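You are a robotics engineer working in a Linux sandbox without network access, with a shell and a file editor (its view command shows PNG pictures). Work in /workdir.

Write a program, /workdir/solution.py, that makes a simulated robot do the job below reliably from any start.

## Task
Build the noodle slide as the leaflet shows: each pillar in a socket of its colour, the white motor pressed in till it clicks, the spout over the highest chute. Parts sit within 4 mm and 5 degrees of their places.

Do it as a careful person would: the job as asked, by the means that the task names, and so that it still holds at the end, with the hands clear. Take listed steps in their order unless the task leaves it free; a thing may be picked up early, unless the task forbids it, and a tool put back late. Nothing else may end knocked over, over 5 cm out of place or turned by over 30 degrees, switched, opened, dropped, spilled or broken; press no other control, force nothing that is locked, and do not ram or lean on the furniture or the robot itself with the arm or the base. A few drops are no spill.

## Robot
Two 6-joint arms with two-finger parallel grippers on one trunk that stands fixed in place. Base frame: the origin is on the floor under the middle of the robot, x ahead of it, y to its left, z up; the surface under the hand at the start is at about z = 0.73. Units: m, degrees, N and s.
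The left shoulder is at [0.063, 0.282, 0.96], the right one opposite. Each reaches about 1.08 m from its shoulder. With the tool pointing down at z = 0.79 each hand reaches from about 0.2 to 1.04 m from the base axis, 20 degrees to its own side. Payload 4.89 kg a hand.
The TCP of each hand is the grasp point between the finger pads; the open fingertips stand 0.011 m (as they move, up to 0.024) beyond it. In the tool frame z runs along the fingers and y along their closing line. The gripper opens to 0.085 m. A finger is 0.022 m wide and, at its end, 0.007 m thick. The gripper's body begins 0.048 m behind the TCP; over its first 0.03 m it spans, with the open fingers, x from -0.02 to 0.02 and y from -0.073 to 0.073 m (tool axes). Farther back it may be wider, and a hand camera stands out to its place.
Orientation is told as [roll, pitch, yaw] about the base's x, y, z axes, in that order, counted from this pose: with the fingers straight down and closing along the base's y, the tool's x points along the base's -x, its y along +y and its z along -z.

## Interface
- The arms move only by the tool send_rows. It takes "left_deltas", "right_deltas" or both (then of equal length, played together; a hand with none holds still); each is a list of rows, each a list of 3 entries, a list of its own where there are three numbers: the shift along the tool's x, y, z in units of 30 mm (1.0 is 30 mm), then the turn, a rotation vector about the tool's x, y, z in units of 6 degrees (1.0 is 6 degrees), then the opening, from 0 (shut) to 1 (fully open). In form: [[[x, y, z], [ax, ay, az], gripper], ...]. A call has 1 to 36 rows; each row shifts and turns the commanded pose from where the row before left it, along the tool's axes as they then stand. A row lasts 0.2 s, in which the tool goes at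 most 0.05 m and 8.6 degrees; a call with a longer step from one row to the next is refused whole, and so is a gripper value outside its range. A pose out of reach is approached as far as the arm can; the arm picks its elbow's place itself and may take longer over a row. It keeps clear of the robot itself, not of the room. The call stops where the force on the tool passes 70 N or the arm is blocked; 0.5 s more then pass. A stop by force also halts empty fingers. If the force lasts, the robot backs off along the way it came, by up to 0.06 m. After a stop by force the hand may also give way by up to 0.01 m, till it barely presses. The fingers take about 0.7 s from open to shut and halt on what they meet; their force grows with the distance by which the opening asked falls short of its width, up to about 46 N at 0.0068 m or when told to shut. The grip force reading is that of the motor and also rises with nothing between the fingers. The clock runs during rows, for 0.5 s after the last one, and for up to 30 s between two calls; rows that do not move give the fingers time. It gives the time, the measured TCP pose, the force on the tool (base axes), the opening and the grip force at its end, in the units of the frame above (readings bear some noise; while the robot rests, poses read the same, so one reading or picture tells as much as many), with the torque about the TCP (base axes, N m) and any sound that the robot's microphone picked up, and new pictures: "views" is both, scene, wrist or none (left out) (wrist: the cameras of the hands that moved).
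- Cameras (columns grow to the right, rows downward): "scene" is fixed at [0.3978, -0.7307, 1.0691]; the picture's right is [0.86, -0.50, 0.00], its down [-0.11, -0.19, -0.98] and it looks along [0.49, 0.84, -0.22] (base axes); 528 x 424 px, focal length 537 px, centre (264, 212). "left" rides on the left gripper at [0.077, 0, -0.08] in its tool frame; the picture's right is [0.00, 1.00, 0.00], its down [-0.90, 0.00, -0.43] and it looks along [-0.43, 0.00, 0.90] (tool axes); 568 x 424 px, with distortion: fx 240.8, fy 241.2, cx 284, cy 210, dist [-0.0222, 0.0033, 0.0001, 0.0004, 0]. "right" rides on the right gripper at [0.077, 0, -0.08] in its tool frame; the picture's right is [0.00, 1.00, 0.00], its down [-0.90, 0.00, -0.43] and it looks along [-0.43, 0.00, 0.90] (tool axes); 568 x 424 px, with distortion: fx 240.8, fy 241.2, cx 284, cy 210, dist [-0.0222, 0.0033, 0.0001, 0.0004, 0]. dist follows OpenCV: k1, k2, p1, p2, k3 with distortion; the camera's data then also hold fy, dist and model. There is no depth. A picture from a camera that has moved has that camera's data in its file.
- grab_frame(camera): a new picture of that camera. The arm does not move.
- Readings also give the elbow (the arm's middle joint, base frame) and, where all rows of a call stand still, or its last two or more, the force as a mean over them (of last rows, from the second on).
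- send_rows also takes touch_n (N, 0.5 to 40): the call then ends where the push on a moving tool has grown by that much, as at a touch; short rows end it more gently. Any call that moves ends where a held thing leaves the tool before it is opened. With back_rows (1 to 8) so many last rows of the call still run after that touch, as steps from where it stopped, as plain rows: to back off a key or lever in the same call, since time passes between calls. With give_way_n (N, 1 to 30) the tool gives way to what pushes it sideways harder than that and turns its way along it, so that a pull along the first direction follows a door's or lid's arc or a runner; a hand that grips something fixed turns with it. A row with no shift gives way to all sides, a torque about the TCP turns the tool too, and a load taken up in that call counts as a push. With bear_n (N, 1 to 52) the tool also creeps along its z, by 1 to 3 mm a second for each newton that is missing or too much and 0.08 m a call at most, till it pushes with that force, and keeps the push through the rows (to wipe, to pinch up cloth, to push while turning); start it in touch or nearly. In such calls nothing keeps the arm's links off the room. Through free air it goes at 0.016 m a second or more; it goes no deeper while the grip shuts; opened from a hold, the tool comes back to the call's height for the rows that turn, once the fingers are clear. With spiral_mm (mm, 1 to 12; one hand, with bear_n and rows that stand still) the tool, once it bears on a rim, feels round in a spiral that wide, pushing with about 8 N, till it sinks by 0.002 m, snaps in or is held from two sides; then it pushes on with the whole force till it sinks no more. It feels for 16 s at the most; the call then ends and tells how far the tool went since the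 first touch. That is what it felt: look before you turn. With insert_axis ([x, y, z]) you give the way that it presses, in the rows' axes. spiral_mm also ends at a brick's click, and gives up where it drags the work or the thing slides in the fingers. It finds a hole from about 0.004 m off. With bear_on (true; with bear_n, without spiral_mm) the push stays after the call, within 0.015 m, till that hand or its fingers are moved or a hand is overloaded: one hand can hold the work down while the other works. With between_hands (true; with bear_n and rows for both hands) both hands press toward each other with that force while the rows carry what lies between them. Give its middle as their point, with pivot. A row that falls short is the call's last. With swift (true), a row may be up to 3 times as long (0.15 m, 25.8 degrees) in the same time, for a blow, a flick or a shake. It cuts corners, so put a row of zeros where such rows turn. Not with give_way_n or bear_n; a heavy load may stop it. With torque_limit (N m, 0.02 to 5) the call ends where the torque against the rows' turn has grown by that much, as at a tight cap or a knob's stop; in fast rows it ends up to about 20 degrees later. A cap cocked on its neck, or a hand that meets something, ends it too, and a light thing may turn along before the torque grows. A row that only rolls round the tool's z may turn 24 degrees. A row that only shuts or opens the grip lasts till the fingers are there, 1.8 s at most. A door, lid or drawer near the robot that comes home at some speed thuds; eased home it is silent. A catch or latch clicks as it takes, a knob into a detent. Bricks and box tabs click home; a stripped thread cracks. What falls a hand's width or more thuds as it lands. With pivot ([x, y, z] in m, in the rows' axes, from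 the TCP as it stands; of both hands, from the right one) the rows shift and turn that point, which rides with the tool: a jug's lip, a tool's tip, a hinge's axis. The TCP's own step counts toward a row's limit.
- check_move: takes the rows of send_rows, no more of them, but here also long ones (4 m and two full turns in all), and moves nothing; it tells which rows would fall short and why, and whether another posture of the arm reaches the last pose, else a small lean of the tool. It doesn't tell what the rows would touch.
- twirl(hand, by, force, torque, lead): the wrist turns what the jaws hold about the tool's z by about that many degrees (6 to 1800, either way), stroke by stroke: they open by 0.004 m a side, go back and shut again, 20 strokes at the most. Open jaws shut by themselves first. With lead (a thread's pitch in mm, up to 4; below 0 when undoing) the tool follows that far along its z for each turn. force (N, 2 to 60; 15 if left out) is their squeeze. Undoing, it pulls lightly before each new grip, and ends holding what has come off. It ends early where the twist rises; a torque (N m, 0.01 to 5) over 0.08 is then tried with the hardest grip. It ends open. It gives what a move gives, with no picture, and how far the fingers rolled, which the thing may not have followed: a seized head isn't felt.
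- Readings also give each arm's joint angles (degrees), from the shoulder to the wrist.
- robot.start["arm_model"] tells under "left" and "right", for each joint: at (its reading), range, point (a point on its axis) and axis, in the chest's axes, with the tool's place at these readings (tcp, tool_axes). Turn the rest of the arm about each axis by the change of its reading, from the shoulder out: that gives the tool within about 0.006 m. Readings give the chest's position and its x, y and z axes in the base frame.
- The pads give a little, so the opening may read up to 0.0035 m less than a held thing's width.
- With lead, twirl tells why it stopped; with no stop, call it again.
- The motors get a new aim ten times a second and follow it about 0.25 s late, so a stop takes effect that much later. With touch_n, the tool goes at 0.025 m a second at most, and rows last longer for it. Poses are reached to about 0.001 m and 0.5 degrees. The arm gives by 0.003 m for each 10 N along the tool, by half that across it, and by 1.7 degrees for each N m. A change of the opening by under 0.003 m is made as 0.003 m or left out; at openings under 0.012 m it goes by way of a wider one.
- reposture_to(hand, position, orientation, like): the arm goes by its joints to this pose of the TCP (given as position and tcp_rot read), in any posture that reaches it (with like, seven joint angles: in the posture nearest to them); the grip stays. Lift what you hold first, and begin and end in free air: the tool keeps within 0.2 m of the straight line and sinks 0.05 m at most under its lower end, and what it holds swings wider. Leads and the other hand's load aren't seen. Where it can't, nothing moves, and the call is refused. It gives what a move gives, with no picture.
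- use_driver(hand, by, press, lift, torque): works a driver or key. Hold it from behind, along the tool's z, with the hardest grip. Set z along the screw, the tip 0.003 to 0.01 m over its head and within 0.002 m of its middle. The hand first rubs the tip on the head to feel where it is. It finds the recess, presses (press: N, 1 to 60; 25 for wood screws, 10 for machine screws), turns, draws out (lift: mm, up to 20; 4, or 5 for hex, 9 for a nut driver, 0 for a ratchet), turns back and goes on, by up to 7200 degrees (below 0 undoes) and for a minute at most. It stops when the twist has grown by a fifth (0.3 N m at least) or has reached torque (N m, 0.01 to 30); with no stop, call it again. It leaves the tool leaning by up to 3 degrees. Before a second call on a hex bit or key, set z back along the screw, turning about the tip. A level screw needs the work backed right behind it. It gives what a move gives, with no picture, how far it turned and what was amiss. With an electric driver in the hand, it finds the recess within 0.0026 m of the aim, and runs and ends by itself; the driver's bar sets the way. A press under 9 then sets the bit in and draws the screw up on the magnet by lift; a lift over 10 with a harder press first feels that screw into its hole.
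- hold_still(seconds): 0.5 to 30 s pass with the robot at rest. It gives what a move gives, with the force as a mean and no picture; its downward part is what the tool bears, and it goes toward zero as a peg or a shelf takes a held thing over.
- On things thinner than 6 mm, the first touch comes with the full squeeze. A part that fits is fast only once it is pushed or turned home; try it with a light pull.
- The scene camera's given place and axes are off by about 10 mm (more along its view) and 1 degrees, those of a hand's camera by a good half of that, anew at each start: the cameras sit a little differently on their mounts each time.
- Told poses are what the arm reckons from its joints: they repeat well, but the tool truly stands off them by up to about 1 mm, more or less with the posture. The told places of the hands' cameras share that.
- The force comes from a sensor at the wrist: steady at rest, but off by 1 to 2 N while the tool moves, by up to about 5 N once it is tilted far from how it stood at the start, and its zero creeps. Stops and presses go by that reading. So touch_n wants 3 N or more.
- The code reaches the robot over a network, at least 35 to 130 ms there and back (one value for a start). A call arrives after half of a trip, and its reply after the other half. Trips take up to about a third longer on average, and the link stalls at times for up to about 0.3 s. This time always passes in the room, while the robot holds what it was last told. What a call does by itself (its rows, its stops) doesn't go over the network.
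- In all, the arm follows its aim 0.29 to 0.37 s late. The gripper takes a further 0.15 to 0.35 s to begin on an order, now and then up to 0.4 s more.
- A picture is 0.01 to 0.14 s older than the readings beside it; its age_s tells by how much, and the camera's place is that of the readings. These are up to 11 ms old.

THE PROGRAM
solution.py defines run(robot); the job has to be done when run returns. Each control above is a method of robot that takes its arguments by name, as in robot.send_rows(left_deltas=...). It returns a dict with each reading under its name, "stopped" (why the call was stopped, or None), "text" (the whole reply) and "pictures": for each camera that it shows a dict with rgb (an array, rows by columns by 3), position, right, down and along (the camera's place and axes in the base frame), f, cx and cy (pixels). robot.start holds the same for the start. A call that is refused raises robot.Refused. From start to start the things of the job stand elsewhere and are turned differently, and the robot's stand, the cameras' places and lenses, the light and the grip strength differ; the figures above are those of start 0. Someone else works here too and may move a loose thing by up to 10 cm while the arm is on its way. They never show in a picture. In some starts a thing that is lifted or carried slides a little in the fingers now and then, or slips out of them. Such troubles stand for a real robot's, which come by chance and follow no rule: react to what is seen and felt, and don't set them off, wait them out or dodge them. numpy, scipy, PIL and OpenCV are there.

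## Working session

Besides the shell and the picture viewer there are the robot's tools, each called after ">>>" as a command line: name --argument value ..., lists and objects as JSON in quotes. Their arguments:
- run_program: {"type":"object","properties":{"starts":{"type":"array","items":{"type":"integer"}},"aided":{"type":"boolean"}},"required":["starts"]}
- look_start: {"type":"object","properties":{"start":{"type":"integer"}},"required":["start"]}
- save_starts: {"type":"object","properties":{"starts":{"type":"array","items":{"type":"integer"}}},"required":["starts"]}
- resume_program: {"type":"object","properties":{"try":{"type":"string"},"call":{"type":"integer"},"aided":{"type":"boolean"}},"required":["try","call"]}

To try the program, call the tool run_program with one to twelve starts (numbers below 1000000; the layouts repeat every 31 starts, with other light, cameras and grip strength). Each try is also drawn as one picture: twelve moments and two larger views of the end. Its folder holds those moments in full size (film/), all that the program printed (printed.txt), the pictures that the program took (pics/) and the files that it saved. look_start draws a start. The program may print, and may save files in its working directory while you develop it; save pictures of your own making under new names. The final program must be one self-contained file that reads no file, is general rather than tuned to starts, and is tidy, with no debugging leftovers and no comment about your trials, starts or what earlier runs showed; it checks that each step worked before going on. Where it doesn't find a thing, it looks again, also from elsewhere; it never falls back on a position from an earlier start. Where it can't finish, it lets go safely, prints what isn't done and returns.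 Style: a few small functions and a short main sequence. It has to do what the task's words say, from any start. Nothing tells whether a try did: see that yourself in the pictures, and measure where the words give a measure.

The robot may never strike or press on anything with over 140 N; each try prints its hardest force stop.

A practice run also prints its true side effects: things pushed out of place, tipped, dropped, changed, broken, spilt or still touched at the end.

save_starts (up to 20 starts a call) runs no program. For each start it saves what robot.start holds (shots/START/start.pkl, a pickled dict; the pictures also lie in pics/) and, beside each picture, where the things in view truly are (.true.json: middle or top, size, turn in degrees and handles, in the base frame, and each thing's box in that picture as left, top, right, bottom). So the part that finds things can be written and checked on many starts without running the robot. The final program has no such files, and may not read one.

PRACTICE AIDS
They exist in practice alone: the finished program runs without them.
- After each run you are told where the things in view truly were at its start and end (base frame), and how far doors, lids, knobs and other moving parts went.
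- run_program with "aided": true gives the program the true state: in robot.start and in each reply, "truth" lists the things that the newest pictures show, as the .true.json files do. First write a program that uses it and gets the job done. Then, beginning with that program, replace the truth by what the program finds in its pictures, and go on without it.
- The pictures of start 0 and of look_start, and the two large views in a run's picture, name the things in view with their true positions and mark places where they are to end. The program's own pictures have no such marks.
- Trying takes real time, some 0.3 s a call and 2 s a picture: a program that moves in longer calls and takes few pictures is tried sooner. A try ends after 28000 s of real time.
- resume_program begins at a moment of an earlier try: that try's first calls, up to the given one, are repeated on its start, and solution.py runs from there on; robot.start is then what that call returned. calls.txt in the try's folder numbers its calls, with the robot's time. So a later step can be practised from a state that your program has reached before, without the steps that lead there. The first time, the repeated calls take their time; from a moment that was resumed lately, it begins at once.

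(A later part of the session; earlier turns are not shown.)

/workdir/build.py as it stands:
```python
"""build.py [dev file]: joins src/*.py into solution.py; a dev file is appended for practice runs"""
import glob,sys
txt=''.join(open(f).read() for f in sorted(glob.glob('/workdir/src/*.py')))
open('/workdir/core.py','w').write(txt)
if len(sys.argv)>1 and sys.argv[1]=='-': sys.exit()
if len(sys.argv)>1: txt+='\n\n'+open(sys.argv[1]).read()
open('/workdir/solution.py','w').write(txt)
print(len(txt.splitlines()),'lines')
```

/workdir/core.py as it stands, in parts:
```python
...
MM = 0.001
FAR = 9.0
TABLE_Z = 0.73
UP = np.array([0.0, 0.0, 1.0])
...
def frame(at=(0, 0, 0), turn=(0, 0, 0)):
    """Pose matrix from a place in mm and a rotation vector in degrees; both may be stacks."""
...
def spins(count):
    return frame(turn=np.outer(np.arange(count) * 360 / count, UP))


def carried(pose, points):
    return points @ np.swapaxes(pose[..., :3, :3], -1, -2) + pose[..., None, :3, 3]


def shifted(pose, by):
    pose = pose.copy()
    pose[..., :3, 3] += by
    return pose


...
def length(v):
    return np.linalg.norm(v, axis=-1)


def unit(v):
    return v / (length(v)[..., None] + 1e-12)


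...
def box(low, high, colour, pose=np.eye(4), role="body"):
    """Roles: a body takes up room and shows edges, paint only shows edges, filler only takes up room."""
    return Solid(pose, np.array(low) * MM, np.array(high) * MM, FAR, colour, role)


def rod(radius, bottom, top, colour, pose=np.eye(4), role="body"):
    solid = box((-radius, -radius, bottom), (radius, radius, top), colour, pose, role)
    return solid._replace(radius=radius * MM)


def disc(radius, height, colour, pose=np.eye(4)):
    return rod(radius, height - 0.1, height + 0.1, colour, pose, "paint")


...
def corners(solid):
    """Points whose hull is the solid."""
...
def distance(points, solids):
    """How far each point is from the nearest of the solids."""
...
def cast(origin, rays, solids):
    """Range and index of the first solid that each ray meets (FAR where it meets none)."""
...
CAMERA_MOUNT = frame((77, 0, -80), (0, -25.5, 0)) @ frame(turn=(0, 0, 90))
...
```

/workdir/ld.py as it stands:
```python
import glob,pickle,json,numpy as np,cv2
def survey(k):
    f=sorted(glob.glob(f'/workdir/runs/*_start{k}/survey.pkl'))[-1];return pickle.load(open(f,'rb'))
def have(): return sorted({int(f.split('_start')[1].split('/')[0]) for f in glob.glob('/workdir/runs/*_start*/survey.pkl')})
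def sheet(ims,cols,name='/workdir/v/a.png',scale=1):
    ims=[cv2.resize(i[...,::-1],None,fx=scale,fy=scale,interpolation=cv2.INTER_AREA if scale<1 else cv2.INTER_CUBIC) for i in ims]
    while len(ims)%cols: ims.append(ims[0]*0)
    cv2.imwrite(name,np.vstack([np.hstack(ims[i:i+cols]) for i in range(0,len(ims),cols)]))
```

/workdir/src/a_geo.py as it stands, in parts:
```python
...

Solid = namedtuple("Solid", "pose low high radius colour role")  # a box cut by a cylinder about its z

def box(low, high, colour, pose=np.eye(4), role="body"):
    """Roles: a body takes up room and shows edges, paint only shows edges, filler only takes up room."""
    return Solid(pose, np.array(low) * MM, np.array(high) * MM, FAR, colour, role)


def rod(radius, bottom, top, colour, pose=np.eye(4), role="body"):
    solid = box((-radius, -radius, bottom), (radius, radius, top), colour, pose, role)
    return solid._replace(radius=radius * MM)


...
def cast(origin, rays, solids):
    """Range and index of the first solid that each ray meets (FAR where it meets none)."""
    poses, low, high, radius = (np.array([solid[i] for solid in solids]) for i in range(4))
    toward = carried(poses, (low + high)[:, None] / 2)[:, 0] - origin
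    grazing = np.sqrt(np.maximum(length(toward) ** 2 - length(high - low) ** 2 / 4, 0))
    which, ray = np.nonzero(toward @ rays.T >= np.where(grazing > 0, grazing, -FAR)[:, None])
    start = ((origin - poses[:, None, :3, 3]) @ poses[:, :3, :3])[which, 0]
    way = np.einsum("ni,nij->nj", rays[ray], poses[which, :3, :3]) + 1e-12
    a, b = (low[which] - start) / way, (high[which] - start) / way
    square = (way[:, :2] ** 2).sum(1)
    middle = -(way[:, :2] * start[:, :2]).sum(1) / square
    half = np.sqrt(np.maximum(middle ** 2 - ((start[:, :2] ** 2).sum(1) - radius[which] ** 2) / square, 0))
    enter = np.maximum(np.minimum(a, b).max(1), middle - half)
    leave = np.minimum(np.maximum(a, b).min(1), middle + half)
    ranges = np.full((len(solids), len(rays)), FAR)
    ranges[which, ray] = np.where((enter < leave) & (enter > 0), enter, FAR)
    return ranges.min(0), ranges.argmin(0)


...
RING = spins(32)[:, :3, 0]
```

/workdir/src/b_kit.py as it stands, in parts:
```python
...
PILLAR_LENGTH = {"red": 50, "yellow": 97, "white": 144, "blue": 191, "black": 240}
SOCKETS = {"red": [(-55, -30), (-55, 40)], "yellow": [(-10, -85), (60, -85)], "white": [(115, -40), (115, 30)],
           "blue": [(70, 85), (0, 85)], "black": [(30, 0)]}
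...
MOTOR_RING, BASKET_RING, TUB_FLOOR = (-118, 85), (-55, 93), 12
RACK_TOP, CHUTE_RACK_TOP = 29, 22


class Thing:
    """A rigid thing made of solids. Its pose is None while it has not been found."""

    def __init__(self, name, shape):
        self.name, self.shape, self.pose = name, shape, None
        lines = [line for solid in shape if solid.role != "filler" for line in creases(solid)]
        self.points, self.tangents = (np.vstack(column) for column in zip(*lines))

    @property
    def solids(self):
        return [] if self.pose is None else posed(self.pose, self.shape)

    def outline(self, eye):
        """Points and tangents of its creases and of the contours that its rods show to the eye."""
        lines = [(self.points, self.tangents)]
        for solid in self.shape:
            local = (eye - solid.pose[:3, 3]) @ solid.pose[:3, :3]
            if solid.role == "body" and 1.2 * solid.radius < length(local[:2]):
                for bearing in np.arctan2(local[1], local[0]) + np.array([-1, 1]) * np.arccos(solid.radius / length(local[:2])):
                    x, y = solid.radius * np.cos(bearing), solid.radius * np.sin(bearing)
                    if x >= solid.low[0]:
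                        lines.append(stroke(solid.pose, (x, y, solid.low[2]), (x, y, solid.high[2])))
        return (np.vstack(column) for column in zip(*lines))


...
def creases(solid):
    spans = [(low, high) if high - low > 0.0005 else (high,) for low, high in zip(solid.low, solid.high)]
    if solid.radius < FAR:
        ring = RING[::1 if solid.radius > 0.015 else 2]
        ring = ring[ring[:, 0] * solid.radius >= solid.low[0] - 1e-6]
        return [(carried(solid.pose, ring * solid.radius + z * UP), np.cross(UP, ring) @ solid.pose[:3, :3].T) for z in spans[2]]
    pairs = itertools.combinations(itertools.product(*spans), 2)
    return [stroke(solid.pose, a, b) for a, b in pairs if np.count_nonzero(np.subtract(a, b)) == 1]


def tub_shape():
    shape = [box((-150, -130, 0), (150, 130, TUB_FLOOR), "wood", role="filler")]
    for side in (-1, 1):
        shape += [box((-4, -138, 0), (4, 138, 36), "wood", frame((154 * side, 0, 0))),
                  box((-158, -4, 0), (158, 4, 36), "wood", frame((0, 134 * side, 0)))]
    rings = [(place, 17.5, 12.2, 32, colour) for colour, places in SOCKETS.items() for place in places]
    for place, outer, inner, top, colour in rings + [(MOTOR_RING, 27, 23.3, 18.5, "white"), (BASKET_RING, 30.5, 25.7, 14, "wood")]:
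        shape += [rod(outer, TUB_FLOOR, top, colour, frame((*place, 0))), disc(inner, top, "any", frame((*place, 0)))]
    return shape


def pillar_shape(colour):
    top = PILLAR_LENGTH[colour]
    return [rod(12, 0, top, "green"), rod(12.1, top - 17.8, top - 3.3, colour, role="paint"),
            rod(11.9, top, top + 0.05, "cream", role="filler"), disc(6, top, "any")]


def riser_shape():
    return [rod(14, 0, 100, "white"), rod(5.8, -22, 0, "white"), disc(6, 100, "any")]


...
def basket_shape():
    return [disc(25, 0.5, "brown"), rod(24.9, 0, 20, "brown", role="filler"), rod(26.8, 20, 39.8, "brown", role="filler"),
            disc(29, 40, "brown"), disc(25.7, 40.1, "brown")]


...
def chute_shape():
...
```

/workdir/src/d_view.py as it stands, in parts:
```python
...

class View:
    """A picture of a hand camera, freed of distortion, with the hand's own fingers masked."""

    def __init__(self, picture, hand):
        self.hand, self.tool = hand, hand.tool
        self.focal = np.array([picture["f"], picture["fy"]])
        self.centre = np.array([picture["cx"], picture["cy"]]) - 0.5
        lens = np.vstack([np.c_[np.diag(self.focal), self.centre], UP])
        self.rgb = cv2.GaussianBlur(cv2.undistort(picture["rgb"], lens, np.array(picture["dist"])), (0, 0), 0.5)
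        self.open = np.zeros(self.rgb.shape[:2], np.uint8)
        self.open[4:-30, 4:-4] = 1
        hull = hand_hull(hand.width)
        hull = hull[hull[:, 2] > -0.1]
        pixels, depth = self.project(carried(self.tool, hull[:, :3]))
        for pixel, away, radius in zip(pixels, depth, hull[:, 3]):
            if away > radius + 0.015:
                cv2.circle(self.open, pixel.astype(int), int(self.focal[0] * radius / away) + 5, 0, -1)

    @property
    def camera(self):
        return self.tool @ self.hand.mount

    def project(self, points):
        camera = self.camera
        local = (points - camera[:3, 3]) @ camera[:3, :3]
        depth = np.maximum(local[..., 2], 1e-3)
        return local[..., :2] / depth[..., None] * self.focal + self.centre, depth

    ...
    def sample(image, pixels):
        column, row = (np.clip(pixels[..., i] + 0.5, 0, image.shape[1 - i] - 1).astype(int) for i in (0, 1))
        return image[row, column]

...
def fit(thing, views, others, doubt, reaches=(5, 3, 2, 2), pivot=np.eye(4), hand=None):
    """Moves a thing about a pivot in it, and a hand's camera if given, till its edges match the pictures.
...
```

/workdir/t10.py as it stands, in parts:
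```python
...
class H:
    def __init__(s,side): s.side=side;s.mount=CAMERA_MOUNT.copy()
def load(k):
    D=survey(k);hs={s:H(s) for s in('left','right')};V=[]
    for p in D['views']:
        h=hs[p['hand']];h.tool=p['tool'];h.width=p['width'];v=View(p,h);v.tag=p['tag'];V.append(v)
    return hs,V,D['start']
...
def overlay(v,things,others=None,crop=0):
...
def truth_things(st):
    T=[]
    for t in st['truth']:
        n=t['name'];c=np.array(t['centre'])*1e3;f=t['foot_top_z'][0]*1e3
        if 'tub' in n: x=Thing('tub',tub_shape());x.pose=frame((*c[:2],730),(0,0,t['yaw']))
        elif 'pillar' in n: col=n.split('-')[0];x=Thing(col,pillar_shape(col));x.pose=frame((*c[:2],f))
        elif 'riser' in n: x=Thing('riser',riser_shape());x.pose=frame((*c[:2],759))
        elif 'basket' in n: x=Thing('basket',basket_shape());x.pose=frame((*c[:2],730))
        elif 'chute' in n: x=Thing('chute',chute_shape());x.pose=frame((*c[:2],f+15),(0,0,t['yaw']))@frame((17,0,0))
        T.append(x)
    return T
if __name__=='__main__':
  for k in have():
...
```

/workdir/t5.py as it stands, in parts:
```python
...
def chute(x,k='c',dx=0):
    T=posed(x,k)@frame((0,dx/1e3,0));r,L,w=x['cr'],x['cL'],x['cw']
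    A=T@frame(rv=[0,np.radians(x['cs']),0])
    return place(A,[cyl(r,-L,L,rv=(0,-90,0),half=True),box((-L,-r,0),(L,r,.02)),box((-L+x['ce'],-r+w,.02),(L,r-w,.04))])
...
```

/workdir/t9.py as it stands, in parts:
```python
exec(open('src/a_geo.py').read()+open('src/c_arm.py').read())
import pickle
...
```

```bash
cd /workdir; python - <<'E'
s=open('src/b_kit.py').read()
a=s.index('class Thing');b=s.index('    @property\n    def solids')
s=s[:a]+'''class Thing:
    """A rigid thing made of solids. Its pose is None while it has not been found.

    rests: ways in which it may stand on the table or in a rack; falls: ways in which it may lie after a fall."""

    def __init__(self, name, shape, rests=(np.eye(4),), falls=(), round_=False):
        self.name, self.shape, self.rests, self.falls, self.round = name, shape, list(rests), list(falls), round_
        self.pose = None
        lines = [line for solid in shape if solid.role != "filler" for line in creases(solid)]
        self.points, self.tangents = (np.vstack(column) for column in zip(*lines))
        self.middle = (self.points.min(0) + self.points.max(0)) / 2
        self.size = length(self.points - self.middle).max()
        self.swatches = swatches(shape, self.middle, self.size)

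    @property
    def centre(self):
        return carried(self.pose, self.middle)[0]

'''+s[b:]
a=s.index('def tub_shape')
s=s[:a]+'''def swatches(shape, middle, size):
    """Points spread over the surface of a shape: for each colour, the points and the ways from which they show."""
    dice = np.random.default_rng(0)
    hulls = [corners(solid) for solid in shape]
    aims = np.vstack([dice.dirichlet(np.full(len(hull), 0.1), 12) @ hull for hull in hulls])
    found = {}
    for way in unit(dice.normal(size=(40, 3))):
        eye = middle + (0.3 + size) * way
        rays = unit(aims + dice.normal(0, 0.001, aims.shape) - eye)
        for ray, reach, index in zip(rays, *cast(eye, rays, shape)):
            if reach < FAR and shape[index].colour != "any":
                found.setdefault(shape[index].colour, []).append((eye + reach * ray, way))
    return {colour: dice.permutation(np.array(rows))[:240] for colour, rows in found.items()}


def lying(height, tilt=90, spin=0):
    return frame((0, 0, height), (0, tilt, 0)) @ frame(turn=(0, 0, spin))


def make_tub():
    shape = [box((-150, -130, 0), (150, 130, TUB_FLOOR), "any", role="filler")]
    for side in (-1, 1):
        shape += [box((-4, -138, 0), (4, 138, 36), "any", frame((154 * side, 0, 0))),
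                  box((-158, -4, 0), (158, 4, 36), "any", frame((0, 134 * side, 0)))]
    rings = [(place, 17.5, 12.2, 32, colour) for colour, places in SOCKETS.items() for place in places]
    for place, outer, inner, top, colour in rings + [(MOTOR_RING, 27, 23.3, 18.5, "any"), (BASKET_RING, 30.5, 25.7, 14, "any")]:
        shape += [rod(outer, TUB_FLOOR, top, colour, frame((*place, 0))), disc(inner, top, "any", frame((*place, 0)))]
    return Thing("tub", shape)


def make_leaflet():
    lean = frame(turn=(0, 29.5, 0))
    return Thing("leaflet", [box((0, -212, 0), (0.2, 212, 304), "paper", lean), box((2, -200, 0), (60, 200, 290), "any", lean, "filler")])


def make_rack(name, low, high, holes):
    """A board with holes (x, y, radius)."""
    return Thing(name, [box(low, high, "any")] + [disc(radius, high[2], "any", frame((x, y, 0))) for x, y, radius in holes])


def make_pillar(colour):
    top = PILLAR_LENGTH[colour]
    shape = [rod(12, 0, top, "green"), rod(12.1, top - 17.8, top - 3.3, colour, role="paint"),
             rod(11.9, top - 1, top + 0.05, "cream", role="filler"), disc(6, top, "any")]
    return Thing(colour + " pillar", shape, [frame((0, 0, 2.5))], [lying(12)], True)


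def make_riser():
    shape = [rod(14, 0, 100, "white"), rod(5.8, -22, 0, "white"), rod(13.9, 99, 100.05, "any", role="filler"), disc(6, 100, "any")]
    return Thing("riser", shape, [frame((0, 0, RACK_TOP))], [lying(14)], True)


def make_motor():
    shape = [rod(23, 0, 48, "white"), rod(20.3, 48, 50, "white"), disc(6, 50, "any")]
    return Thing("motor", shape, falls=[lying(23), lying(50, 180)], round_=True)


def make_basket():
    shape = [disc(25, 0.5, "brown"), rod(24.9, 0, 20, "brown", role="filler"), rod(26.8, 20, 39.8, "brown", role="filler"),
             disc(29, 40, "brown"), disc(25.7, 40.1, "brown")]
    return Thing("basket", shape, falls=[lying(25, 84), lying(40, 180)], round_=True)


TROUGH = frame((-17, 0, 40), (0, 95, 0))


def make_chute():
    shape = [rod(21, -95, 95, "any", TROUGH)._replace(low=np.array([0, -21, -95]) * MM),
             box((-0.1, -21, -95), (0, 21, 88), "cream", TROUGH, "filler"),
             box((-0.2, -21, -96), (0, 21, -93), "cream", TROUGH, "paint")]
    for side in (-1, 1):
        shape += [box((-0.2, 19.2 * side - 1.8, -95), (0, 19.2 * side + 1.8, 95), "cream", TROUGH, "paint"),
                  rod(9, 0, 17, "any", frame((35 * side, 0, 0))), rod(5.8, -15, 0, "any", frame((35 * side, 0, 0)))]
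    return Thing("chute", shape, [frame((0, 0, 19))])


def make_spout():
    shape = [rod(14, 0, 36, "white"), rod(5.8, -22, 0, "white"),
             rod(4.5, 12, 62, "white", frame((0, 0, 25), (0, 90, 0))), rod(4.5, 10, 25, "white", frame((62, 0, 0)))]
    return Thing("spout", shape, [frame((0, 0, RACK_TOP)), lying(14, 90, 82), lying(14, 90, -82)])


def make_dish():
    shape = [rod(27.5, 5.5, 21.5, "red"), rod(16, 0, 5.5, "red", role="filler"), rod(5.5, -14, 0, "any"), disc(24.5, 21.5, "green")]
    return Thing("dish", shape, [lying(15, 41), frame((0, 0, 14)), frame((0, 0, RACK_TOP))], [lying(22, 180)], True)


RACK_HOLES = [(x, y, 12.2) for x in (0, -76, -152) for y in (-90, -30, 30, 90)]
PEG_HOLES = [(-228, -90, 6), (-228, 90, 6)]
CHUTE_HOLES = [(x, y, 6) for x in (-105, -35, 35, 105) for y in (-35, 35)]
'''
open('src/b_kit.py','w').write(s)
s=open('src/d_view.py').read()
s=s.replace('''    @property
    def camera(self):''','''        self.colours = self.classify()

    def classify(self):
        """For each colour of the kit, how likely each pixel shows it, judged against the wood of the table."""
        tones = np.log(self.rgb + np.float32(6)) @ TONE_AXES
        table = self.sample(self.open, self.project(TABLE_SPOTS)[0]) > 0
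        self.hand.tints.append(self.sample(tones, self.project(TABLE_SPOTS[table])[0]))
        tones[..., :2] -= np.median(np.vstack(self.hand.tints[:SURVEY_VIEWS]), 0)[:2]
        light = np.where(self.open, tones[..., 2], np.median(tones[self.open > 0, 2]))
        light = cv2.medianBlur((40 * light[::4, ::4]).astype(np.uint8), 41)
        tones[..., 2] -= cv2.resize(light, self.open.shape[::-1]) / np.float32(40)
        odds = {name: np.exp(-0.5 * (((tones - np.float32(mean)) / np.float32(spread)) ** 2) @ np.ones(3, np.float32))
                for name, (mean, spread) in COLOURS.items()}
        total = sum(odds.values()) + 0.02
        odds["paper"] = odds["white"] + odds["cream"]
        return {name: (255 * value / total).astype(np.uint8) for name, value in odds.items()}

    @property
    def camera(self):''')
s=s.replace("0, -1)\n\n        self.colours","0, -1)\n        self.colours")
s=s.replace('''class View:''','''TONE_AXES = np.float32([[1, -1, 0], [0, 1, -1], [1 / 3, 1 / 3, 1 / 3]]).T
COLOURS = {  # mean and spread of log(red / green), log(green / blue) and log brightness, less those of the table
    "wood": ((0.02, 0.02, 0), (0.11, 0.17, 0.4)), "brown": ((0.02, 0.08, -1), (0.12, 0.25, 0.45)),
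    "cream": ((-0.18, -0.12, 0.3), (0.06, 0.12, 0.45)), "white": ((-0.19, -0.33, 0.2), (0.08, 0.13, 0.5)),
    "green": ((-0.42, 0.55, -0.5), (0.17, 0.35, 0.7)), "red": ((0.75, 0, -0.6), (0.25, 0.35, 0.7)),
    "blue": ((-0.55, -0.9, -0.35), (0.2, 0.27, 0.7)), "yellow": ((0, 1.1, -0.3), (0.13, 0.45, 0.7)),
    "black": ((-0.14, -0.25, -1.1), (0.12, 0.2, 0.45))}
TABLE_SPOTS = np.mgrid[0.6:1.05:0.015, -0.45:0.55:0.015, TABLE_Z:TABLE_Z + 0.01].reshape(3, -1).T
SURVEY_VIEWS = 9


class View:''')
open('src/d_view.py','w').write(s)
E
cat > src/e_find.py <<'E'


# ---------------------------------------------------------------- finding things

CELL, MAP_CORNER, MAP_SHAPE, MAP_RIM = 0.004, np.array([0.35, -0.75]), (225, 400), 70
STANDING_DOUBT = (8, 8, 3, 1, 1, 6)
LOOSE_DOUBT = (8, 8, 5, 10, 10, 10)


def solids_of(things, *but):
    return [solid for thing in things if thing not in but for solid in thing.solids]


def agreement(thing, views, others):
    """How well the pictures show the thing's colours where they should; 0 to 1, or None if it is not in sight."""
    solids = thing.solids + others
    points = carried(thing.pose, np.vstack([rows[:60, 0] for rows in thing.swatches.values()]))
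    seen = {colour: [] for colour in thing.swatches}
    for view in views:
        eye, pixels = view.camera[:3, 3], view.project(points)[0]
        reach, index = cast(eye, unit(points - eye), solids)
        shown = (reach < FAR) & (index < len(thing.shape)) & (view.sample(view.open, pixels) > 0)
        colours = np.array([solid.colour for solid in solids])[index]
        for colour in seen:
            seen[colour] += list(view.sample(view.colours[colour], pixels[shown & (colours == colour)]) / 255)
    shares = [np.mean(values) + 0.01 for values in seen.values() if len(values) > 4]
    return np.exp(np.mean(np.log(shares))) if shares else None


class ColourMap:
    """Level slices of space, telling how well the pictures agree on a colour there that no known thing explains."""

    def __init__(self, views, known):
        self.views, self.slices = views, {}
        hulls = [corners(solid) for solid in known if solid.role != "paint" and (solid.colour != "any" or solid.radius < FAR)]
        self.free = [view.open.copy() for view in views]
        for view, free in zip(views, self.free):
            for hull in hulls:
                pixels, depth = view.project(hull)
                if depth.min() > 0.02:
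                    outline = cv2.convexHull(np.rint(pixels).astype(np.int32))
                    cv2.polylines(cv2.fillConvexPoly(free, outline, 0), [outline], True, 0, 2)

    def slice(self, colour, level):
        if (colour, level) not in self.slices:
            total, count = np.zeros(MAP_SHAPE, np.float32), np.full(MAP_SHAPE, 1.5, np.float32)
            plane = np.array([[0, CELL, MAP_CORNER[0]], [CELL, 0, MAP_CORNER[1]], [0, 0, level * CELL], [0, 0, 1]])
            for view, free in zip(self.views, self.free):
                warp = view.lens @ np.linalg.inv(view.camera)[:3] @ plane
                ahead = np.add.outer(np.arange(MAP_SHAPE[0]) * warp[2, 1], np.arange(MAP_SHAPE[1]) * warp[2, 0]) + warp[2, 2] > 0.05
                seen, value = (cv2.warpPerspective(image, warp, MAP_SHAPE[::-1], flags=cv2.WARP_INVERSE_MAP)
                               for image in (free, view.colours[colour]))
                count += seen * ahead
                total += seen * ahead * value
            self.slices[colour, level] = np.pad(total / count / 255, MAP_RIM)
        return self.slices[colour, level]

    def likeness(self, thing, pose):
        """For each cell, how much it looks as if the thing, turned and raised as in the pose, had its middle there."""
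        score = np.ones(MAP_SHAPE, np.float32)
        for colour, rows in thing.swatches.items():
            points = carried(pose, rows[rows[:, 1] @ pose[2, :3] > 0.6, 0][:24]) - carried(pose, thing.middle) * (1, 1, 0)
            if len(points) > 2:
                cells = np.rint(points / CELL).astype(int) + (MAP_RIM, MAP_RIM, 0)
                score *= sum(self.slice(colour, z)[x:x + MAP_SHAPE[0], y:y + MAP_SHAPE[1]] for x, y, z in cells) / len(cells)
        score = score ** (1 / len(thing.swatches))
        return score - 0.7 * cv2.blur(score, (int(1.5 * thing.size / CELL) | 1,) * 2)

    def candidates(self, thing, rests, count):
        """The likeliest poses of the thing, best first."""
        found = []
        for rest in rests:
            upright = thing.round and abs(rest[2, 2]) > 0.99
            for pose in spins(1 if upright else int(np.clip(thing.size / 0.002, 16, 60))) @ shifted(rest, TABLE_Z * UP):
                score = self.likeness(thing, pose)
                peaks = np.argwhere((score == cv2.dilate(score, np.ones((7, 7)))) & (score > max(0.02, 0.4 * score.max())))
                for cell in peaks[np.argsort(-score[tuple(peaks.T)])[:count]]:
                    shift = MAP_CORNER + cell * CELL - carried(pose, thing.middle)[0, :2]
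                    found.append((score[tuple(cell)], shifted(pose, (*shift, 0))))
        return [pose for _, pose in sorted(found, key=lambda pair: -pair[0])]


def settle(thing, views, others, doubt, reaches=(6, 4, 2, 2)):
    """Fits the thing about its middle, in the base's axes. Returns how well edges and colours bear it out."""
    pivot = np.eye(4)
    pivot[:3, :3], pivot[:3, 3] = thing.pose[:3, :3].T, thing.middle
    support = fit(thing, views, others, doubt, reaches, pivot)
    return support * np.sqrt(agreement(thing, views, others) or 0)


def facing(views, point, count):
    """The views that show a point best."""
    def merit(view):
        pixel, depth = view.project(point)
        return (0.1 + view.sample(view.open, pixel)) / depth / (1 + (length(pixel - view.centre) / 250) ** 4)
    return sorted(views, key=merit, reverse=True)[:count]


def search(things, views, others, rests, tries=10):
    """Looks for things of one kind all over the pictures and gives a pose to those that it finds."""
    thing, tried, results = things[0], [], []
    for pose in ColourMap(views, others).candidates(thing, rests, tries):
        marks = carried(pose, thing.middle + thing.size * np.array([0 * UP, UP, (not thing.round, 0, 0)]))
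        if any(length(marks - old).max() < 0.01 + 0.3 * thing.size for old in tried) or distance(marks[:1], others)[0] < 0.004:
            continue
        tried.append(marks)
        thing.pose = pose
        doubt = STANDING_DOUBT if pose[2, 2] > 0.99 else LOOSE_DOUBT
        results.append((settle(thing, facing(views, thing.centre, 8), others, doubt), thing.pose))
        if len(results) == tries * len(things):
            break
    thing.pose, waiting = None, list(things)
    for merit, pose in sorted(results, key=lambda pair: -pair[0]):
        if waiting and merit > FOUND and distance(carried(pose, thing.middle), solids_of(things))[0] > 0.004:
            waiting.pop(0).pose = pose
    return sorted([round(float(r[0]), 2) for r in results], reverse=True)


FOUND = 0.2
E
python - <<'E'
s=open('/workdir/src/d_view.py').read()
s=s.replace("        lens = np.vstack","        self.lens = np.vstack").replace('picture["rgb"], lens,','picture["rgb"], self.lens,')
open('/workdir/src/d_view.py','w').write(s)
s=open('/workdir/t10.py').read()
s=s.replace("s.mount=CAMERA_MOUNT.copy()","s.mount=CAMERA_MOUNT.copy();s.tints=[]")
s=s.replace("Thing('tub',tub_shape())","make_tub()").replace("Thing(col,pillar_shape(col))","make_pillar(col)").replace("Thing('riser',riser_shape())","make_riser()").replace("Thing('basket',basket_shape())","make_basket()").replace("Thing('chute',chute_shape())","make_chute()")
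s=s[:s.index("if __name__")]
open('/workdir/t10.py','w').write(s)
E
python build.py -
cat > t13.py <<'E'
from t10 import *
import sys
def one(k):
    hs,V,st=load(k);TT=truth_things(st);t0=time.time()
    tub=make_tub();r=search([tub],V,[],tub.rests,4);o=[f'{k} tub{r[:3]}']
    if tub.pose is None: tub.pose=TT[0].pose
    for h in hs.values(): fit(tub,[v for v in V if v.hand is h],[],(10,10,1,.1,.1,3),(16,10,6,4,3,2,2),hand=h)
    o.append(f'{length(tub.centre-TT[0].centre)*1e3:.0f}')
    T=[tub]
    for g in [[make_leaflet()]]+[[make_pillar(c) for _ in SOCKETS[c]] for c in('black','blue','white','yellow')]+[[make_dish()],[make_pillar('red') for _ in 'ab'],[make_chute() for _ in range(4)],[make_riser(),make_riser()],[make_motor()],[make_basket()],[make_spout()]]:
        r=search(g,V,solids_of(T),g[0].rests,6);T+=g
        e=[min(length(t.centre-u.centre) for u in TT if u.name==t.name)*1e3 for t in g if t.pose is not None and any(u.name==t.name for u in TT)]
        o.append(f"{g[0].name[:3]}{[int(x*100) for x in r[:len(g)+1]]}".replace(', ',',')+(f'{max(e):.0f}' if e else ''))
    print(*o,round(time.time()-t0,1),flush=True)
    return V,T,hs
if __name__=='__main__':
  for k in map(int,sys.argv[1:]): V,T,hs=one(k)
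  sheet([overlay(V[i],T) for i in(2,3,4,11,12,13)],3)
E
python t13.py 0 9 19
```

```text
0 tub[0.32, 0.16, 0.15] 1 lea[22,19] bla[37] blu[48,40]2 whi[50,40]2 yel[41,39]1 dis[46,42] red[44,30,11]7 chu[38,33,31,24,14]6 ris[50,49,21]1 mot[45,15] bas[48,27]3 spo[50,21] 9.1
9 tub[0.34, 0.17, 0.17] 0 lea[23,22] bla[41] blu[51,48]1 whi[51,50,14]1 yel[46,42]1 dis[54,40] red[44,43]1 chu[48,45,31,28,26]83 ris[56,49,21]1 mot[50,10] bas[48,33]1 spo[56,22] 9.2
19 tub[0.25, 0.16, 0.14] 1 lea[20,19] bla[36] blu[46,45]1 whi[45,41,8]1 yel[39,38]1 dis[49,41] red[52,37]1 chu[39,37,31,25,23]23 ris[51,47,20]1 mot[41,18] bas[15,14] spo[46,21] 9.1
```

View /workdir/v/a.png

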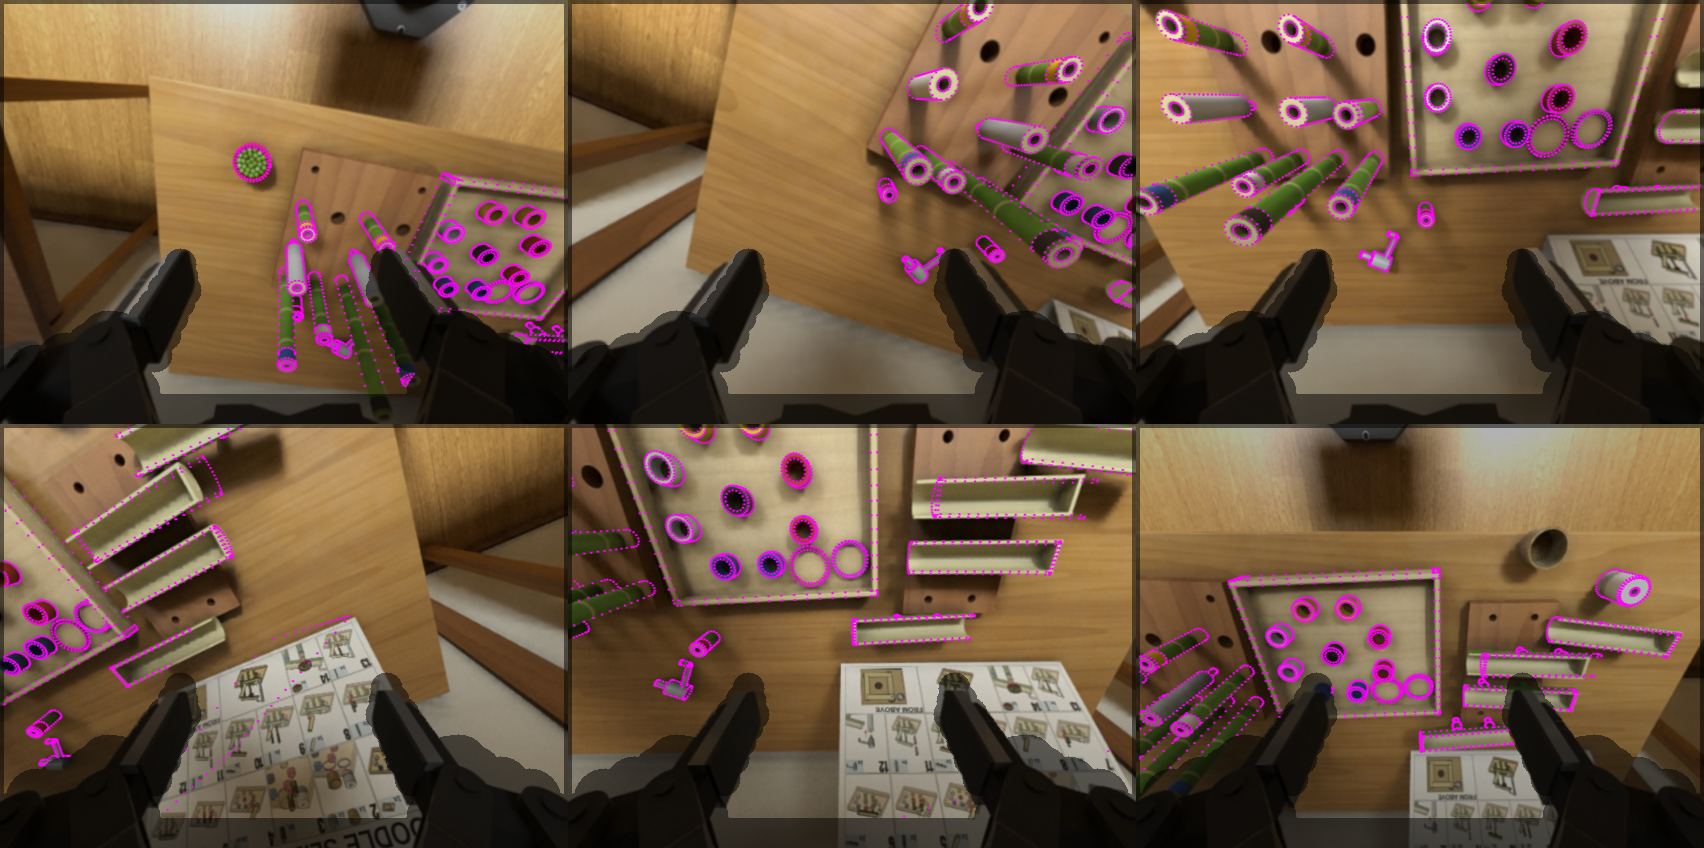

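```bash
cd /workdir; cat > t14.py <<'E'
from t10 import *
_,CAL=pickle.load(open('stats.pkl','rb'))
def cal(k):
    hs,V,st=load(k)
    for s in hs: hs[s].mount=CAL[k][s]
    return V,truth_things(st)
def crop(v,p,r,n=150):
    c,d=v.project(p);k=n/2/(r*241/d);A=np.array([[k,0,n/2-k*c[0]],[0,k,n/2-k*c[1]]])
    return cv2.warpAffine(np.clip(v.rgb*(100./np.median(v.rgb[v.open>0])),0,255).astype(np.uint8),A,(n,n),flags=cv2.INTER_CUBIC)
if __name__=='__main__':
    ims=[]
    for k in have():
        V,T=cal(k);b=[t for t in T if t.name=='basket'][0]
        ims+=[crop(v,b.centre,.06,130) for v in facing(V,b.centre,3)]
    sheet(ims,12);top=cv2.imread('v/a.png')
    P=pickle.load(open('runs/006_start0/p.pkl','rb'))+pickle.load(open('runs/008_start0/p.pkl','rb'))
    V,T=cal(0);l=make_leaflet();l.pose=frame((986,453,730),(0,0,3.8));vs=facing(V,l.centre,8);print(settle(l,vs,solids_of(T),STANDING_DOUBT),l.pose[:3,3])
    sheet([overlay(v,[l]) for v in vs[:3]]+[cv2.convertScaleAbs(p['rgb'],alpha=1.3) for p in P if 'chute' in p['tag']][1:7],3,scale=520/568)
    cv2.imwrite('v/a.png',np.vstack([top,cv2.imread('v/a.png')[:,:1560]]))
E
python t14.py
```

```text
0.5448416604811688 [0.98 0.46 0.73]
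```

View /workdir/v/a.png

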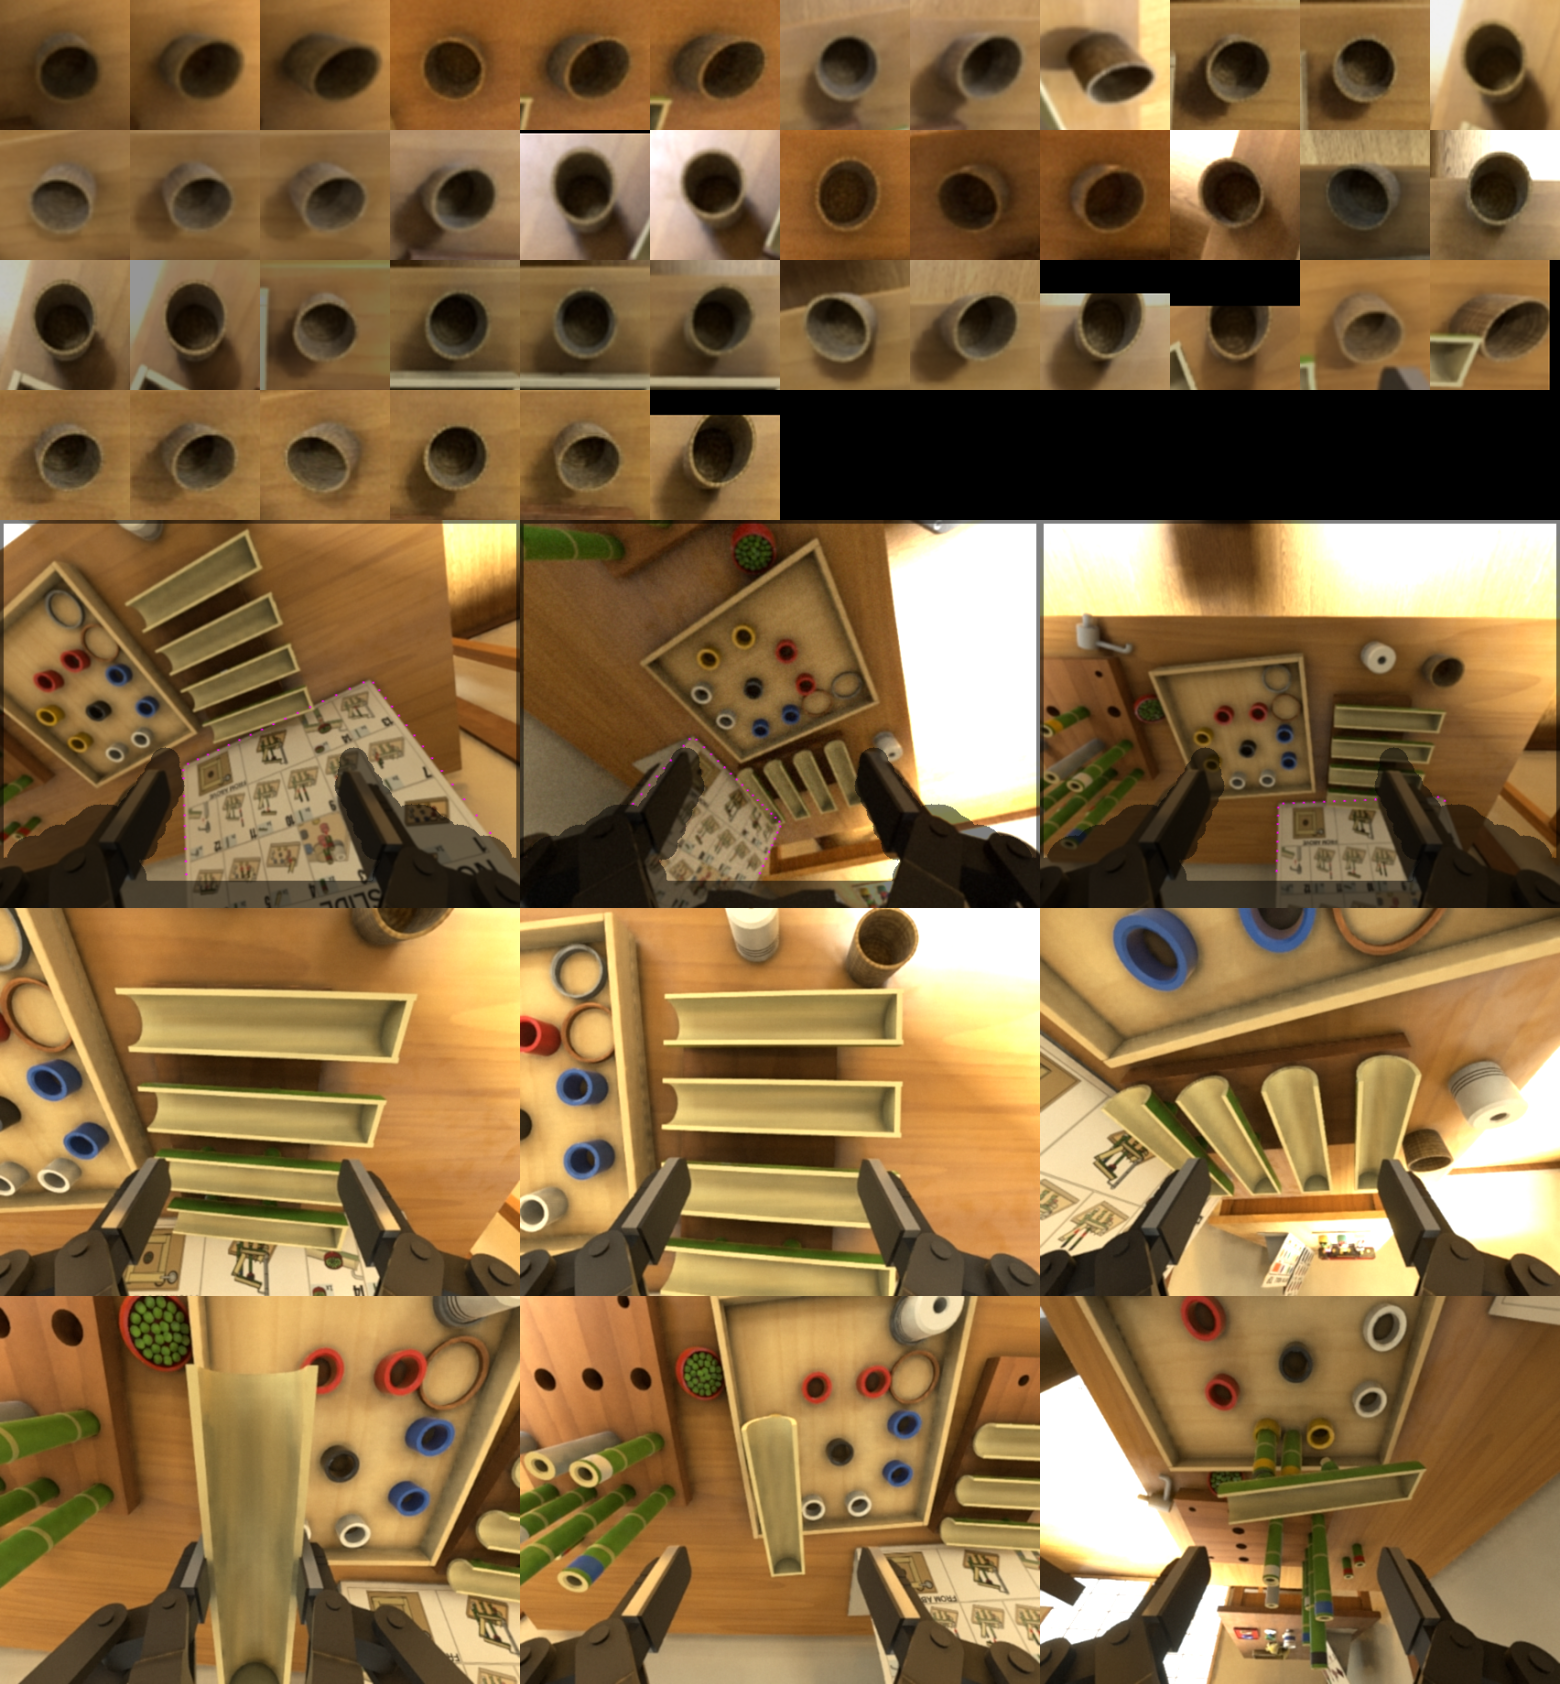

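```bash
cd /workdir; python - <<'E'
def sub(f,*pairs):
    s=open(f).read()
    for a,b in zip(pairs[::2],pairs[1::2]):
        assert a in s,(f,a);s=s.replace(a,b)
    open(f,'w').write(s)
import inspect
open('ed.py','w').write('''def sub(f,*pairs):
    s=open('/workdir/'+f).read()
    for a,b in zip(pairs[::2],pairs[1::2]):
        assert s.count(a)==1,(f,s.count(a),a);s=s.replace(a,b)
    open('/workdir/'+f,'w').write(s)
def cut(f,a,b,new):
    s=open('/workdir/'+f).read();i=s.index(a);j=s.index(b,i) if b else len(s)
    open('/workdir/'+f,'w').write(s[:i]+new+s[j:])
''')
from ed import *
sub('src/a_geo.py','"pose low high radius colour role")  # a box cut by a cylinder about its z','"pose low high radius bore colour role")  # a box cut by a tube about its z',
'FAR, colour, role)','FAR, 0.0, colour, role)',
'def rod(radius, bottom, top, colour, pose=np.eye(4), role="body"):','def rod(radius, bottom, top, colour, pose=np.eye(4), role="body", bore=0):',
'radius=radius * MM)','radius=radius * MM, bore=bore * MM)',
'poses, low, high, radius = (np.array([solid[i] for solid in solids]) for i in range(4))','poses, low, high, radius, bore = (np.array([solid[i] for solid in solids]) for i in range(5))',
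'''    half = np.sqrt(np.maximum(middle ** 2 - ((start[:, :2] ** 2).sum(1) - radius[which] ** 2) / square, 0))
    enter = np.maximum(np.minimum(a, b).max(1), middle - half)
''','''    half, hollow = (np.sqrt(np.maximum(middle ** 2 - ((start[:, :2] ** 2).sum(1) - r[which] ** 2) / square, 0)) for r in (radius, bore))
    enter = np.maximum(np.minimum(a, b).max(1), middle - half)
    enter = np.where(abs(enter - middle) < hollow, middle + hollow, enter)
''')
cut('src/b_kit.py','    if solid.radius < FAR:\n        ring','    pairs =','''    if solid.radius < FAR:
        ring = RING[::1 if solid.radius > 0.015 else 2]
        ring = ring[ring[:, 0] * solid.radius >= solid.low[0] - 1e-6]
        circles = [(solid.radius, z) for z in spans[2]] + [(solid.bore, solid.high[2])] * (solid.bore > 0)
        return [(carried(solid.pose, ring * radius + z * UP), np.cross(UP, ring) @ solid.pose[:3, :3].T) for radius, z in circles]
''')
cut('src/b_kit.py','def make_tub','def make_pillar','''def make_tub():
    shape = [box((-150, -130, 0), (150, 130, TUB_FLOOR), "board", role="filler")]
    for side in (-1, 1):
        shape += [box((-4, -138, 0), (4, 138, 36), "any", frame((154 * side, 0, 0))),
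                  box((-158, -4, 0), (158, 4, 36), "any", frame((0, 134 * side, 0)))]
    rings = [(place, 17.5, 12.2, 32, colour) for colour, places in SOCKETS.items() for place in places]
    for place, outer, inner, top, colour in rings + [(MOTOR_RING, 27, 23.3, 18.5, "any"), (BASKET_RING, 30.5, 25.7, 14, "any")]:
        shape.append(rod(outer, TUB_FLOOR, top, colour, frame((*place, 0)), bore=inner))
    return Thing("tub", shape)


def make_leaflet():
    lean = frame(turn=(0, 29.5, 0))
    shape = [box((0, -212, 0), (0.2, 212, 304), "any", lean), box((2, -200, 0), (60, 200, 290), "any", lean, "filler"),
             box((-0.1, -212, 0), (0, 212, 100), "paper", lean, "filler"), box((-25, -237, -1), (15, 237, 0), "wood", role="filler")]
    return Thing("leaflet", shape)


def make_rack(name, low, high, holes):
    """A board with holes (x, y, radius)."""
    return Thing(name, [box(low, high, "board")] + [disc(radius, high[2], "any", frame((x, y, 0))) for x, y, radius in holes])


''')
cut('src/b_kit.py','def make_basket','def make_spout','''def make_basket():
    shape = [disc(25, 0.5, "any"), rod(24.9, 0, 20, "brown", role="filler"), rod(26.8, 20, 39.8, "brown", role="filler"),
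             rod(29, 39.8, 40, "rim", bore=25.7, role="paint")]
    return Thing("basket", shape, falls=[lying(25, 84), lying(40, 180)], round_=True)


def trough(radius, start, end, colour, role, bore=0):
    """The lower half of a rod along a chute."""
    return rod(radius, start, end, colour, TROUGH, role, bore)._replace(low=np.array([0, -radius, start]) * MM)


def make_chute():
    shape = [trough(21, -95, 95, "cream", "body", 17.3), trough(17.3, -95, -92, "cream", "filler"),
             trough(21.1, -94.9, 94.9, "green", "filler", 21), box((-0.2, -17, -95), (0, 17, -91.5), "rim", TROUGH, "paint")]
    for side in (-1, 1):
        shape += [box((-0.2, 19.2 * side - 1.8, -95), (0, 19.2 * side + 1.8, 95), "rim", TROUGH, "paint"),
                  rod(9, 0, 17, "green", frame((35 * side, 0, 0))), rod(5.8, -15, 0, "any", frame((35 * side, 0, 0)))]
    return Thing("chute", shape, [frame((0, 0, 19))])


''')
sub('src/b_kit.py','shape[index].colour != "any"','shape[index].colour not in ("any", "board")','RACK_TOP, CHUTE_RACK_TOP = 29, 22\n','RACK_TOP, CHUTE_RACK_TOP = 29, 22\nTROUGH = frame((-17, 0, 40), (0, 95, 0))\n',
'for solid in shape]\n    aims','for solid in shape]\n    aims')
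sub('src/e_find.py','solid.role != "paint" and (solid.colour != "any" or solid.radius < FAR)','solid.role != "paint" and solid.colour not in ("wood", "board")',
'''        score = np.ones(MAP_SHAPE, np.float32)
''','''        factors = []
''',
'''                score *= sum(self.slice(colour, z)[x:x + MAP_SHAPE[0], y:y + MAP_SHAPE[1]] for x, y, z in cells) / len(cells)
        score = score ** (1 / len(thing.swatches))
''','''                factors.append(sum(self.slice(colour, z)[x:x + MAP_SHAPE[0], y:y + MAP_SHAPE[1]] for x, y, z in cells) / len(cells))
        score = np.prod(factors, 0) ** (1 / len(factors))
''')
sub('src/d_view.py','''        odds["paper"] = odds["white"] + odds["cream"]
        return {name: (255 * value / total).astype(np.uint8) for name, value in odds.items()}''','''        shares = {name: value / total for name, value in odds.items()}
        smooth = cv2.GaussianBlur(tones[..., 2], (0, 0), 0.8)
        shares["rim"] = cv2.blur(np.minimum(cv2.morphologyEx(smooth, cv2.MORPH_GRADIENT, np.ones((3, 3))) / 0.3, 1) ** 2, (3, 3))
        shares["paper"] = shares["white"] + shares["cream"]
        shares["brown"] = (shares["wood"] + shares["black"]) * np.clip(-tones[..., 2] / 0.5, 0, 1)
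        return {name: (255 * share).astype(np.uint8) for name, share in shares.items()}''',
'"wood": ((0.02, 0.02, 0), (0.11, 0.17, 0.4)), "brown": ((0.02, 0.08, -1), (0.12, 0.25, 0.45)),','"wood": ((0.02, 0.04, -0.2), (0.11, 0.18, 0.7)),')
E
python build.py -; python t13.py 0 1 2 3 4 5 9 > o1.txt & python t13.py 12 13 17 23 29 30 19 > o2.txt; wait; cat o1.txt o2.txt
```

```text
0 tub[0.35, 0.18, 0.17] 1 lea[40,21] bla[38] blu[48,38]2 whi[50,40]2 yel[42,38]1 dis[44,40] red[44,30,13]7 chu[45,42,36,21,18]3 ris[50,50,10]1 mot[45,13] bas[54,22]3 spo[50,21] 12.4
1 tub[0.32, 0.2, 0.19] 3 lea[54,17] bla[42,7] blu[54,52]3 whi[51,48]3 yel[47,47]3 dis[42,42] red[48,47,15]1 chu[46,43,42,41,30]3 ris[57,54,26]3 mot[45,16] bas[55,26]1 spo[55,24] 12.5
2 tub[0.31, 0.17, 0.17] 1 lea[63,16] bla[35,10] blu[45,40]4 whi[39,38,16]3 yel[40,39]1 dis[56,33] red[41,36,9]3 chu[36,27,25,22,20]19 ris[43,41,16]2 mot[43,13] bas[41,21]3 spo[44,15] 11.6
3 tub[0.17, 0.12, 0.12] 1 lea[54,20] bla[33,12] blu[43,41]1 whi[41,40,12]1 yel[39,36]1 dis[53,38] red[27,12,9]8 chu[43,38,35,34,22]23 ris[46,39,15]2 mot[37,12] bas[49,23]1 spo[49,26] 11.0
4 tub[0.35, 0.15, 0.15] 1 lea[68,19] bla[36,10] blu[47,42]1 whi[48,46,10]0 yel[46,42]1 dis[56,6] red[46,40,6]2 chu[42,41,40,25,18]15 ris[54,53,23]1 mot[46,12] bas[53,16]0 spo[49,20] 11.7
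5 tub[0.21, 0.13, 0.12] 3 lea[26,20] bla[27,11] blu[32,28]3 whi[33,30,10]3 yel[42,32]2 dis[55,33] red[9,7,6] chu[39,25,19,19,18]4 ris[46,37,11]2 mot[41,16] bas[43,23]1 spo[51,18] 14.5
9 tub[0.3, 0.2, 0.19] 0 lea[64,21] bla[42] blu[51,48]1 whi[51,49,13]0 yel[47,43]1 dis[54,37] red[44,44]1 chu[47,43,41,32,28]12 ris[57,50,21]1 mot[50,19] bas[59,23]1 spo[31,22] 10.8
12 tub[0.24, 0.16, 0.15] 1 lea[18,17] bla[35,13] blu[46,45]2 whi[48,46]1 yel[39,37]1 dis[61,23] red[40,37,8]3 chu[52,51,45,16,13]2 ris[49,44,22]1 mot[47,11] bas[54,21]2 spo[38,22] 15.7
13 tub[0.32, 0.17, 0.16] 2 lea[55,17] bla[35] blu[50,49]2 whi[48,48]2 yel[43,42]2 dis[39,28] red[56,50]3 chu[46,36,19,18,15]4 ris[56,54,26]2 mot[42,14] bas[57,17]3 spo[47,24] 10.2
17 tub[0.43, 0.17, 0.16] 3 lea[56,14] bla[34,8] blu[44,43]3 whi[44,42]3 yel[39,36]2 dis[52,36] red[45,26,12]2 chu[28,27,27,27,20]4 ris[50,48,16]2 mot[40,12] bas[53,18]3 spo[41,22] 10.5
23 tub[0.28, 0.14, 0.14] 1 lea[56,35] bla[42] blu[41,38]2 whi[48,45,11]2 yel[45,38]1 dis[41,34] red[45,24,7]6 chu[48,45,40,18,17]5 ris[59,54,28]2 mot[45,11] bas[53,19]1 spo[51,24] 11.6
29 tub[0.27, 0.15, 0.14] 3 lea[51,19] bla[41,13] blu[46,46]3 whi[48,47,12]3 yel[44,43]3 dis[54,39] red[21,10]10 chu[49,46,45,43,28]9 ris[56,56,22]3 mot[54,8] bas[57,17]4 spo[59,14] 11.3
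30 tub[0.22, 0.15, 0.14] 1 lea[61,18] bla[37] blu[49,41]2 whi[50,50]2 yel[41,40]2 dis[53,33] red[48,14,5]2 chu[54,52,51,30,26]7 ris[56,52,21]2 mot[56,12] bas[55,34]2 spo[51,21] 11.2
19 tub[0.27, 0.17, 0.15] 1 lea[64,4] bla[37] blu[46,45]1 whi[45,41,8]1 yel[39,39]1 dis[50,41] red[52,38,7]1 chu[46,27,19,18,18]3 ris[51,47,19]1 mot[41,14] bas[50,13]0 spo[46,19] 12.6
```

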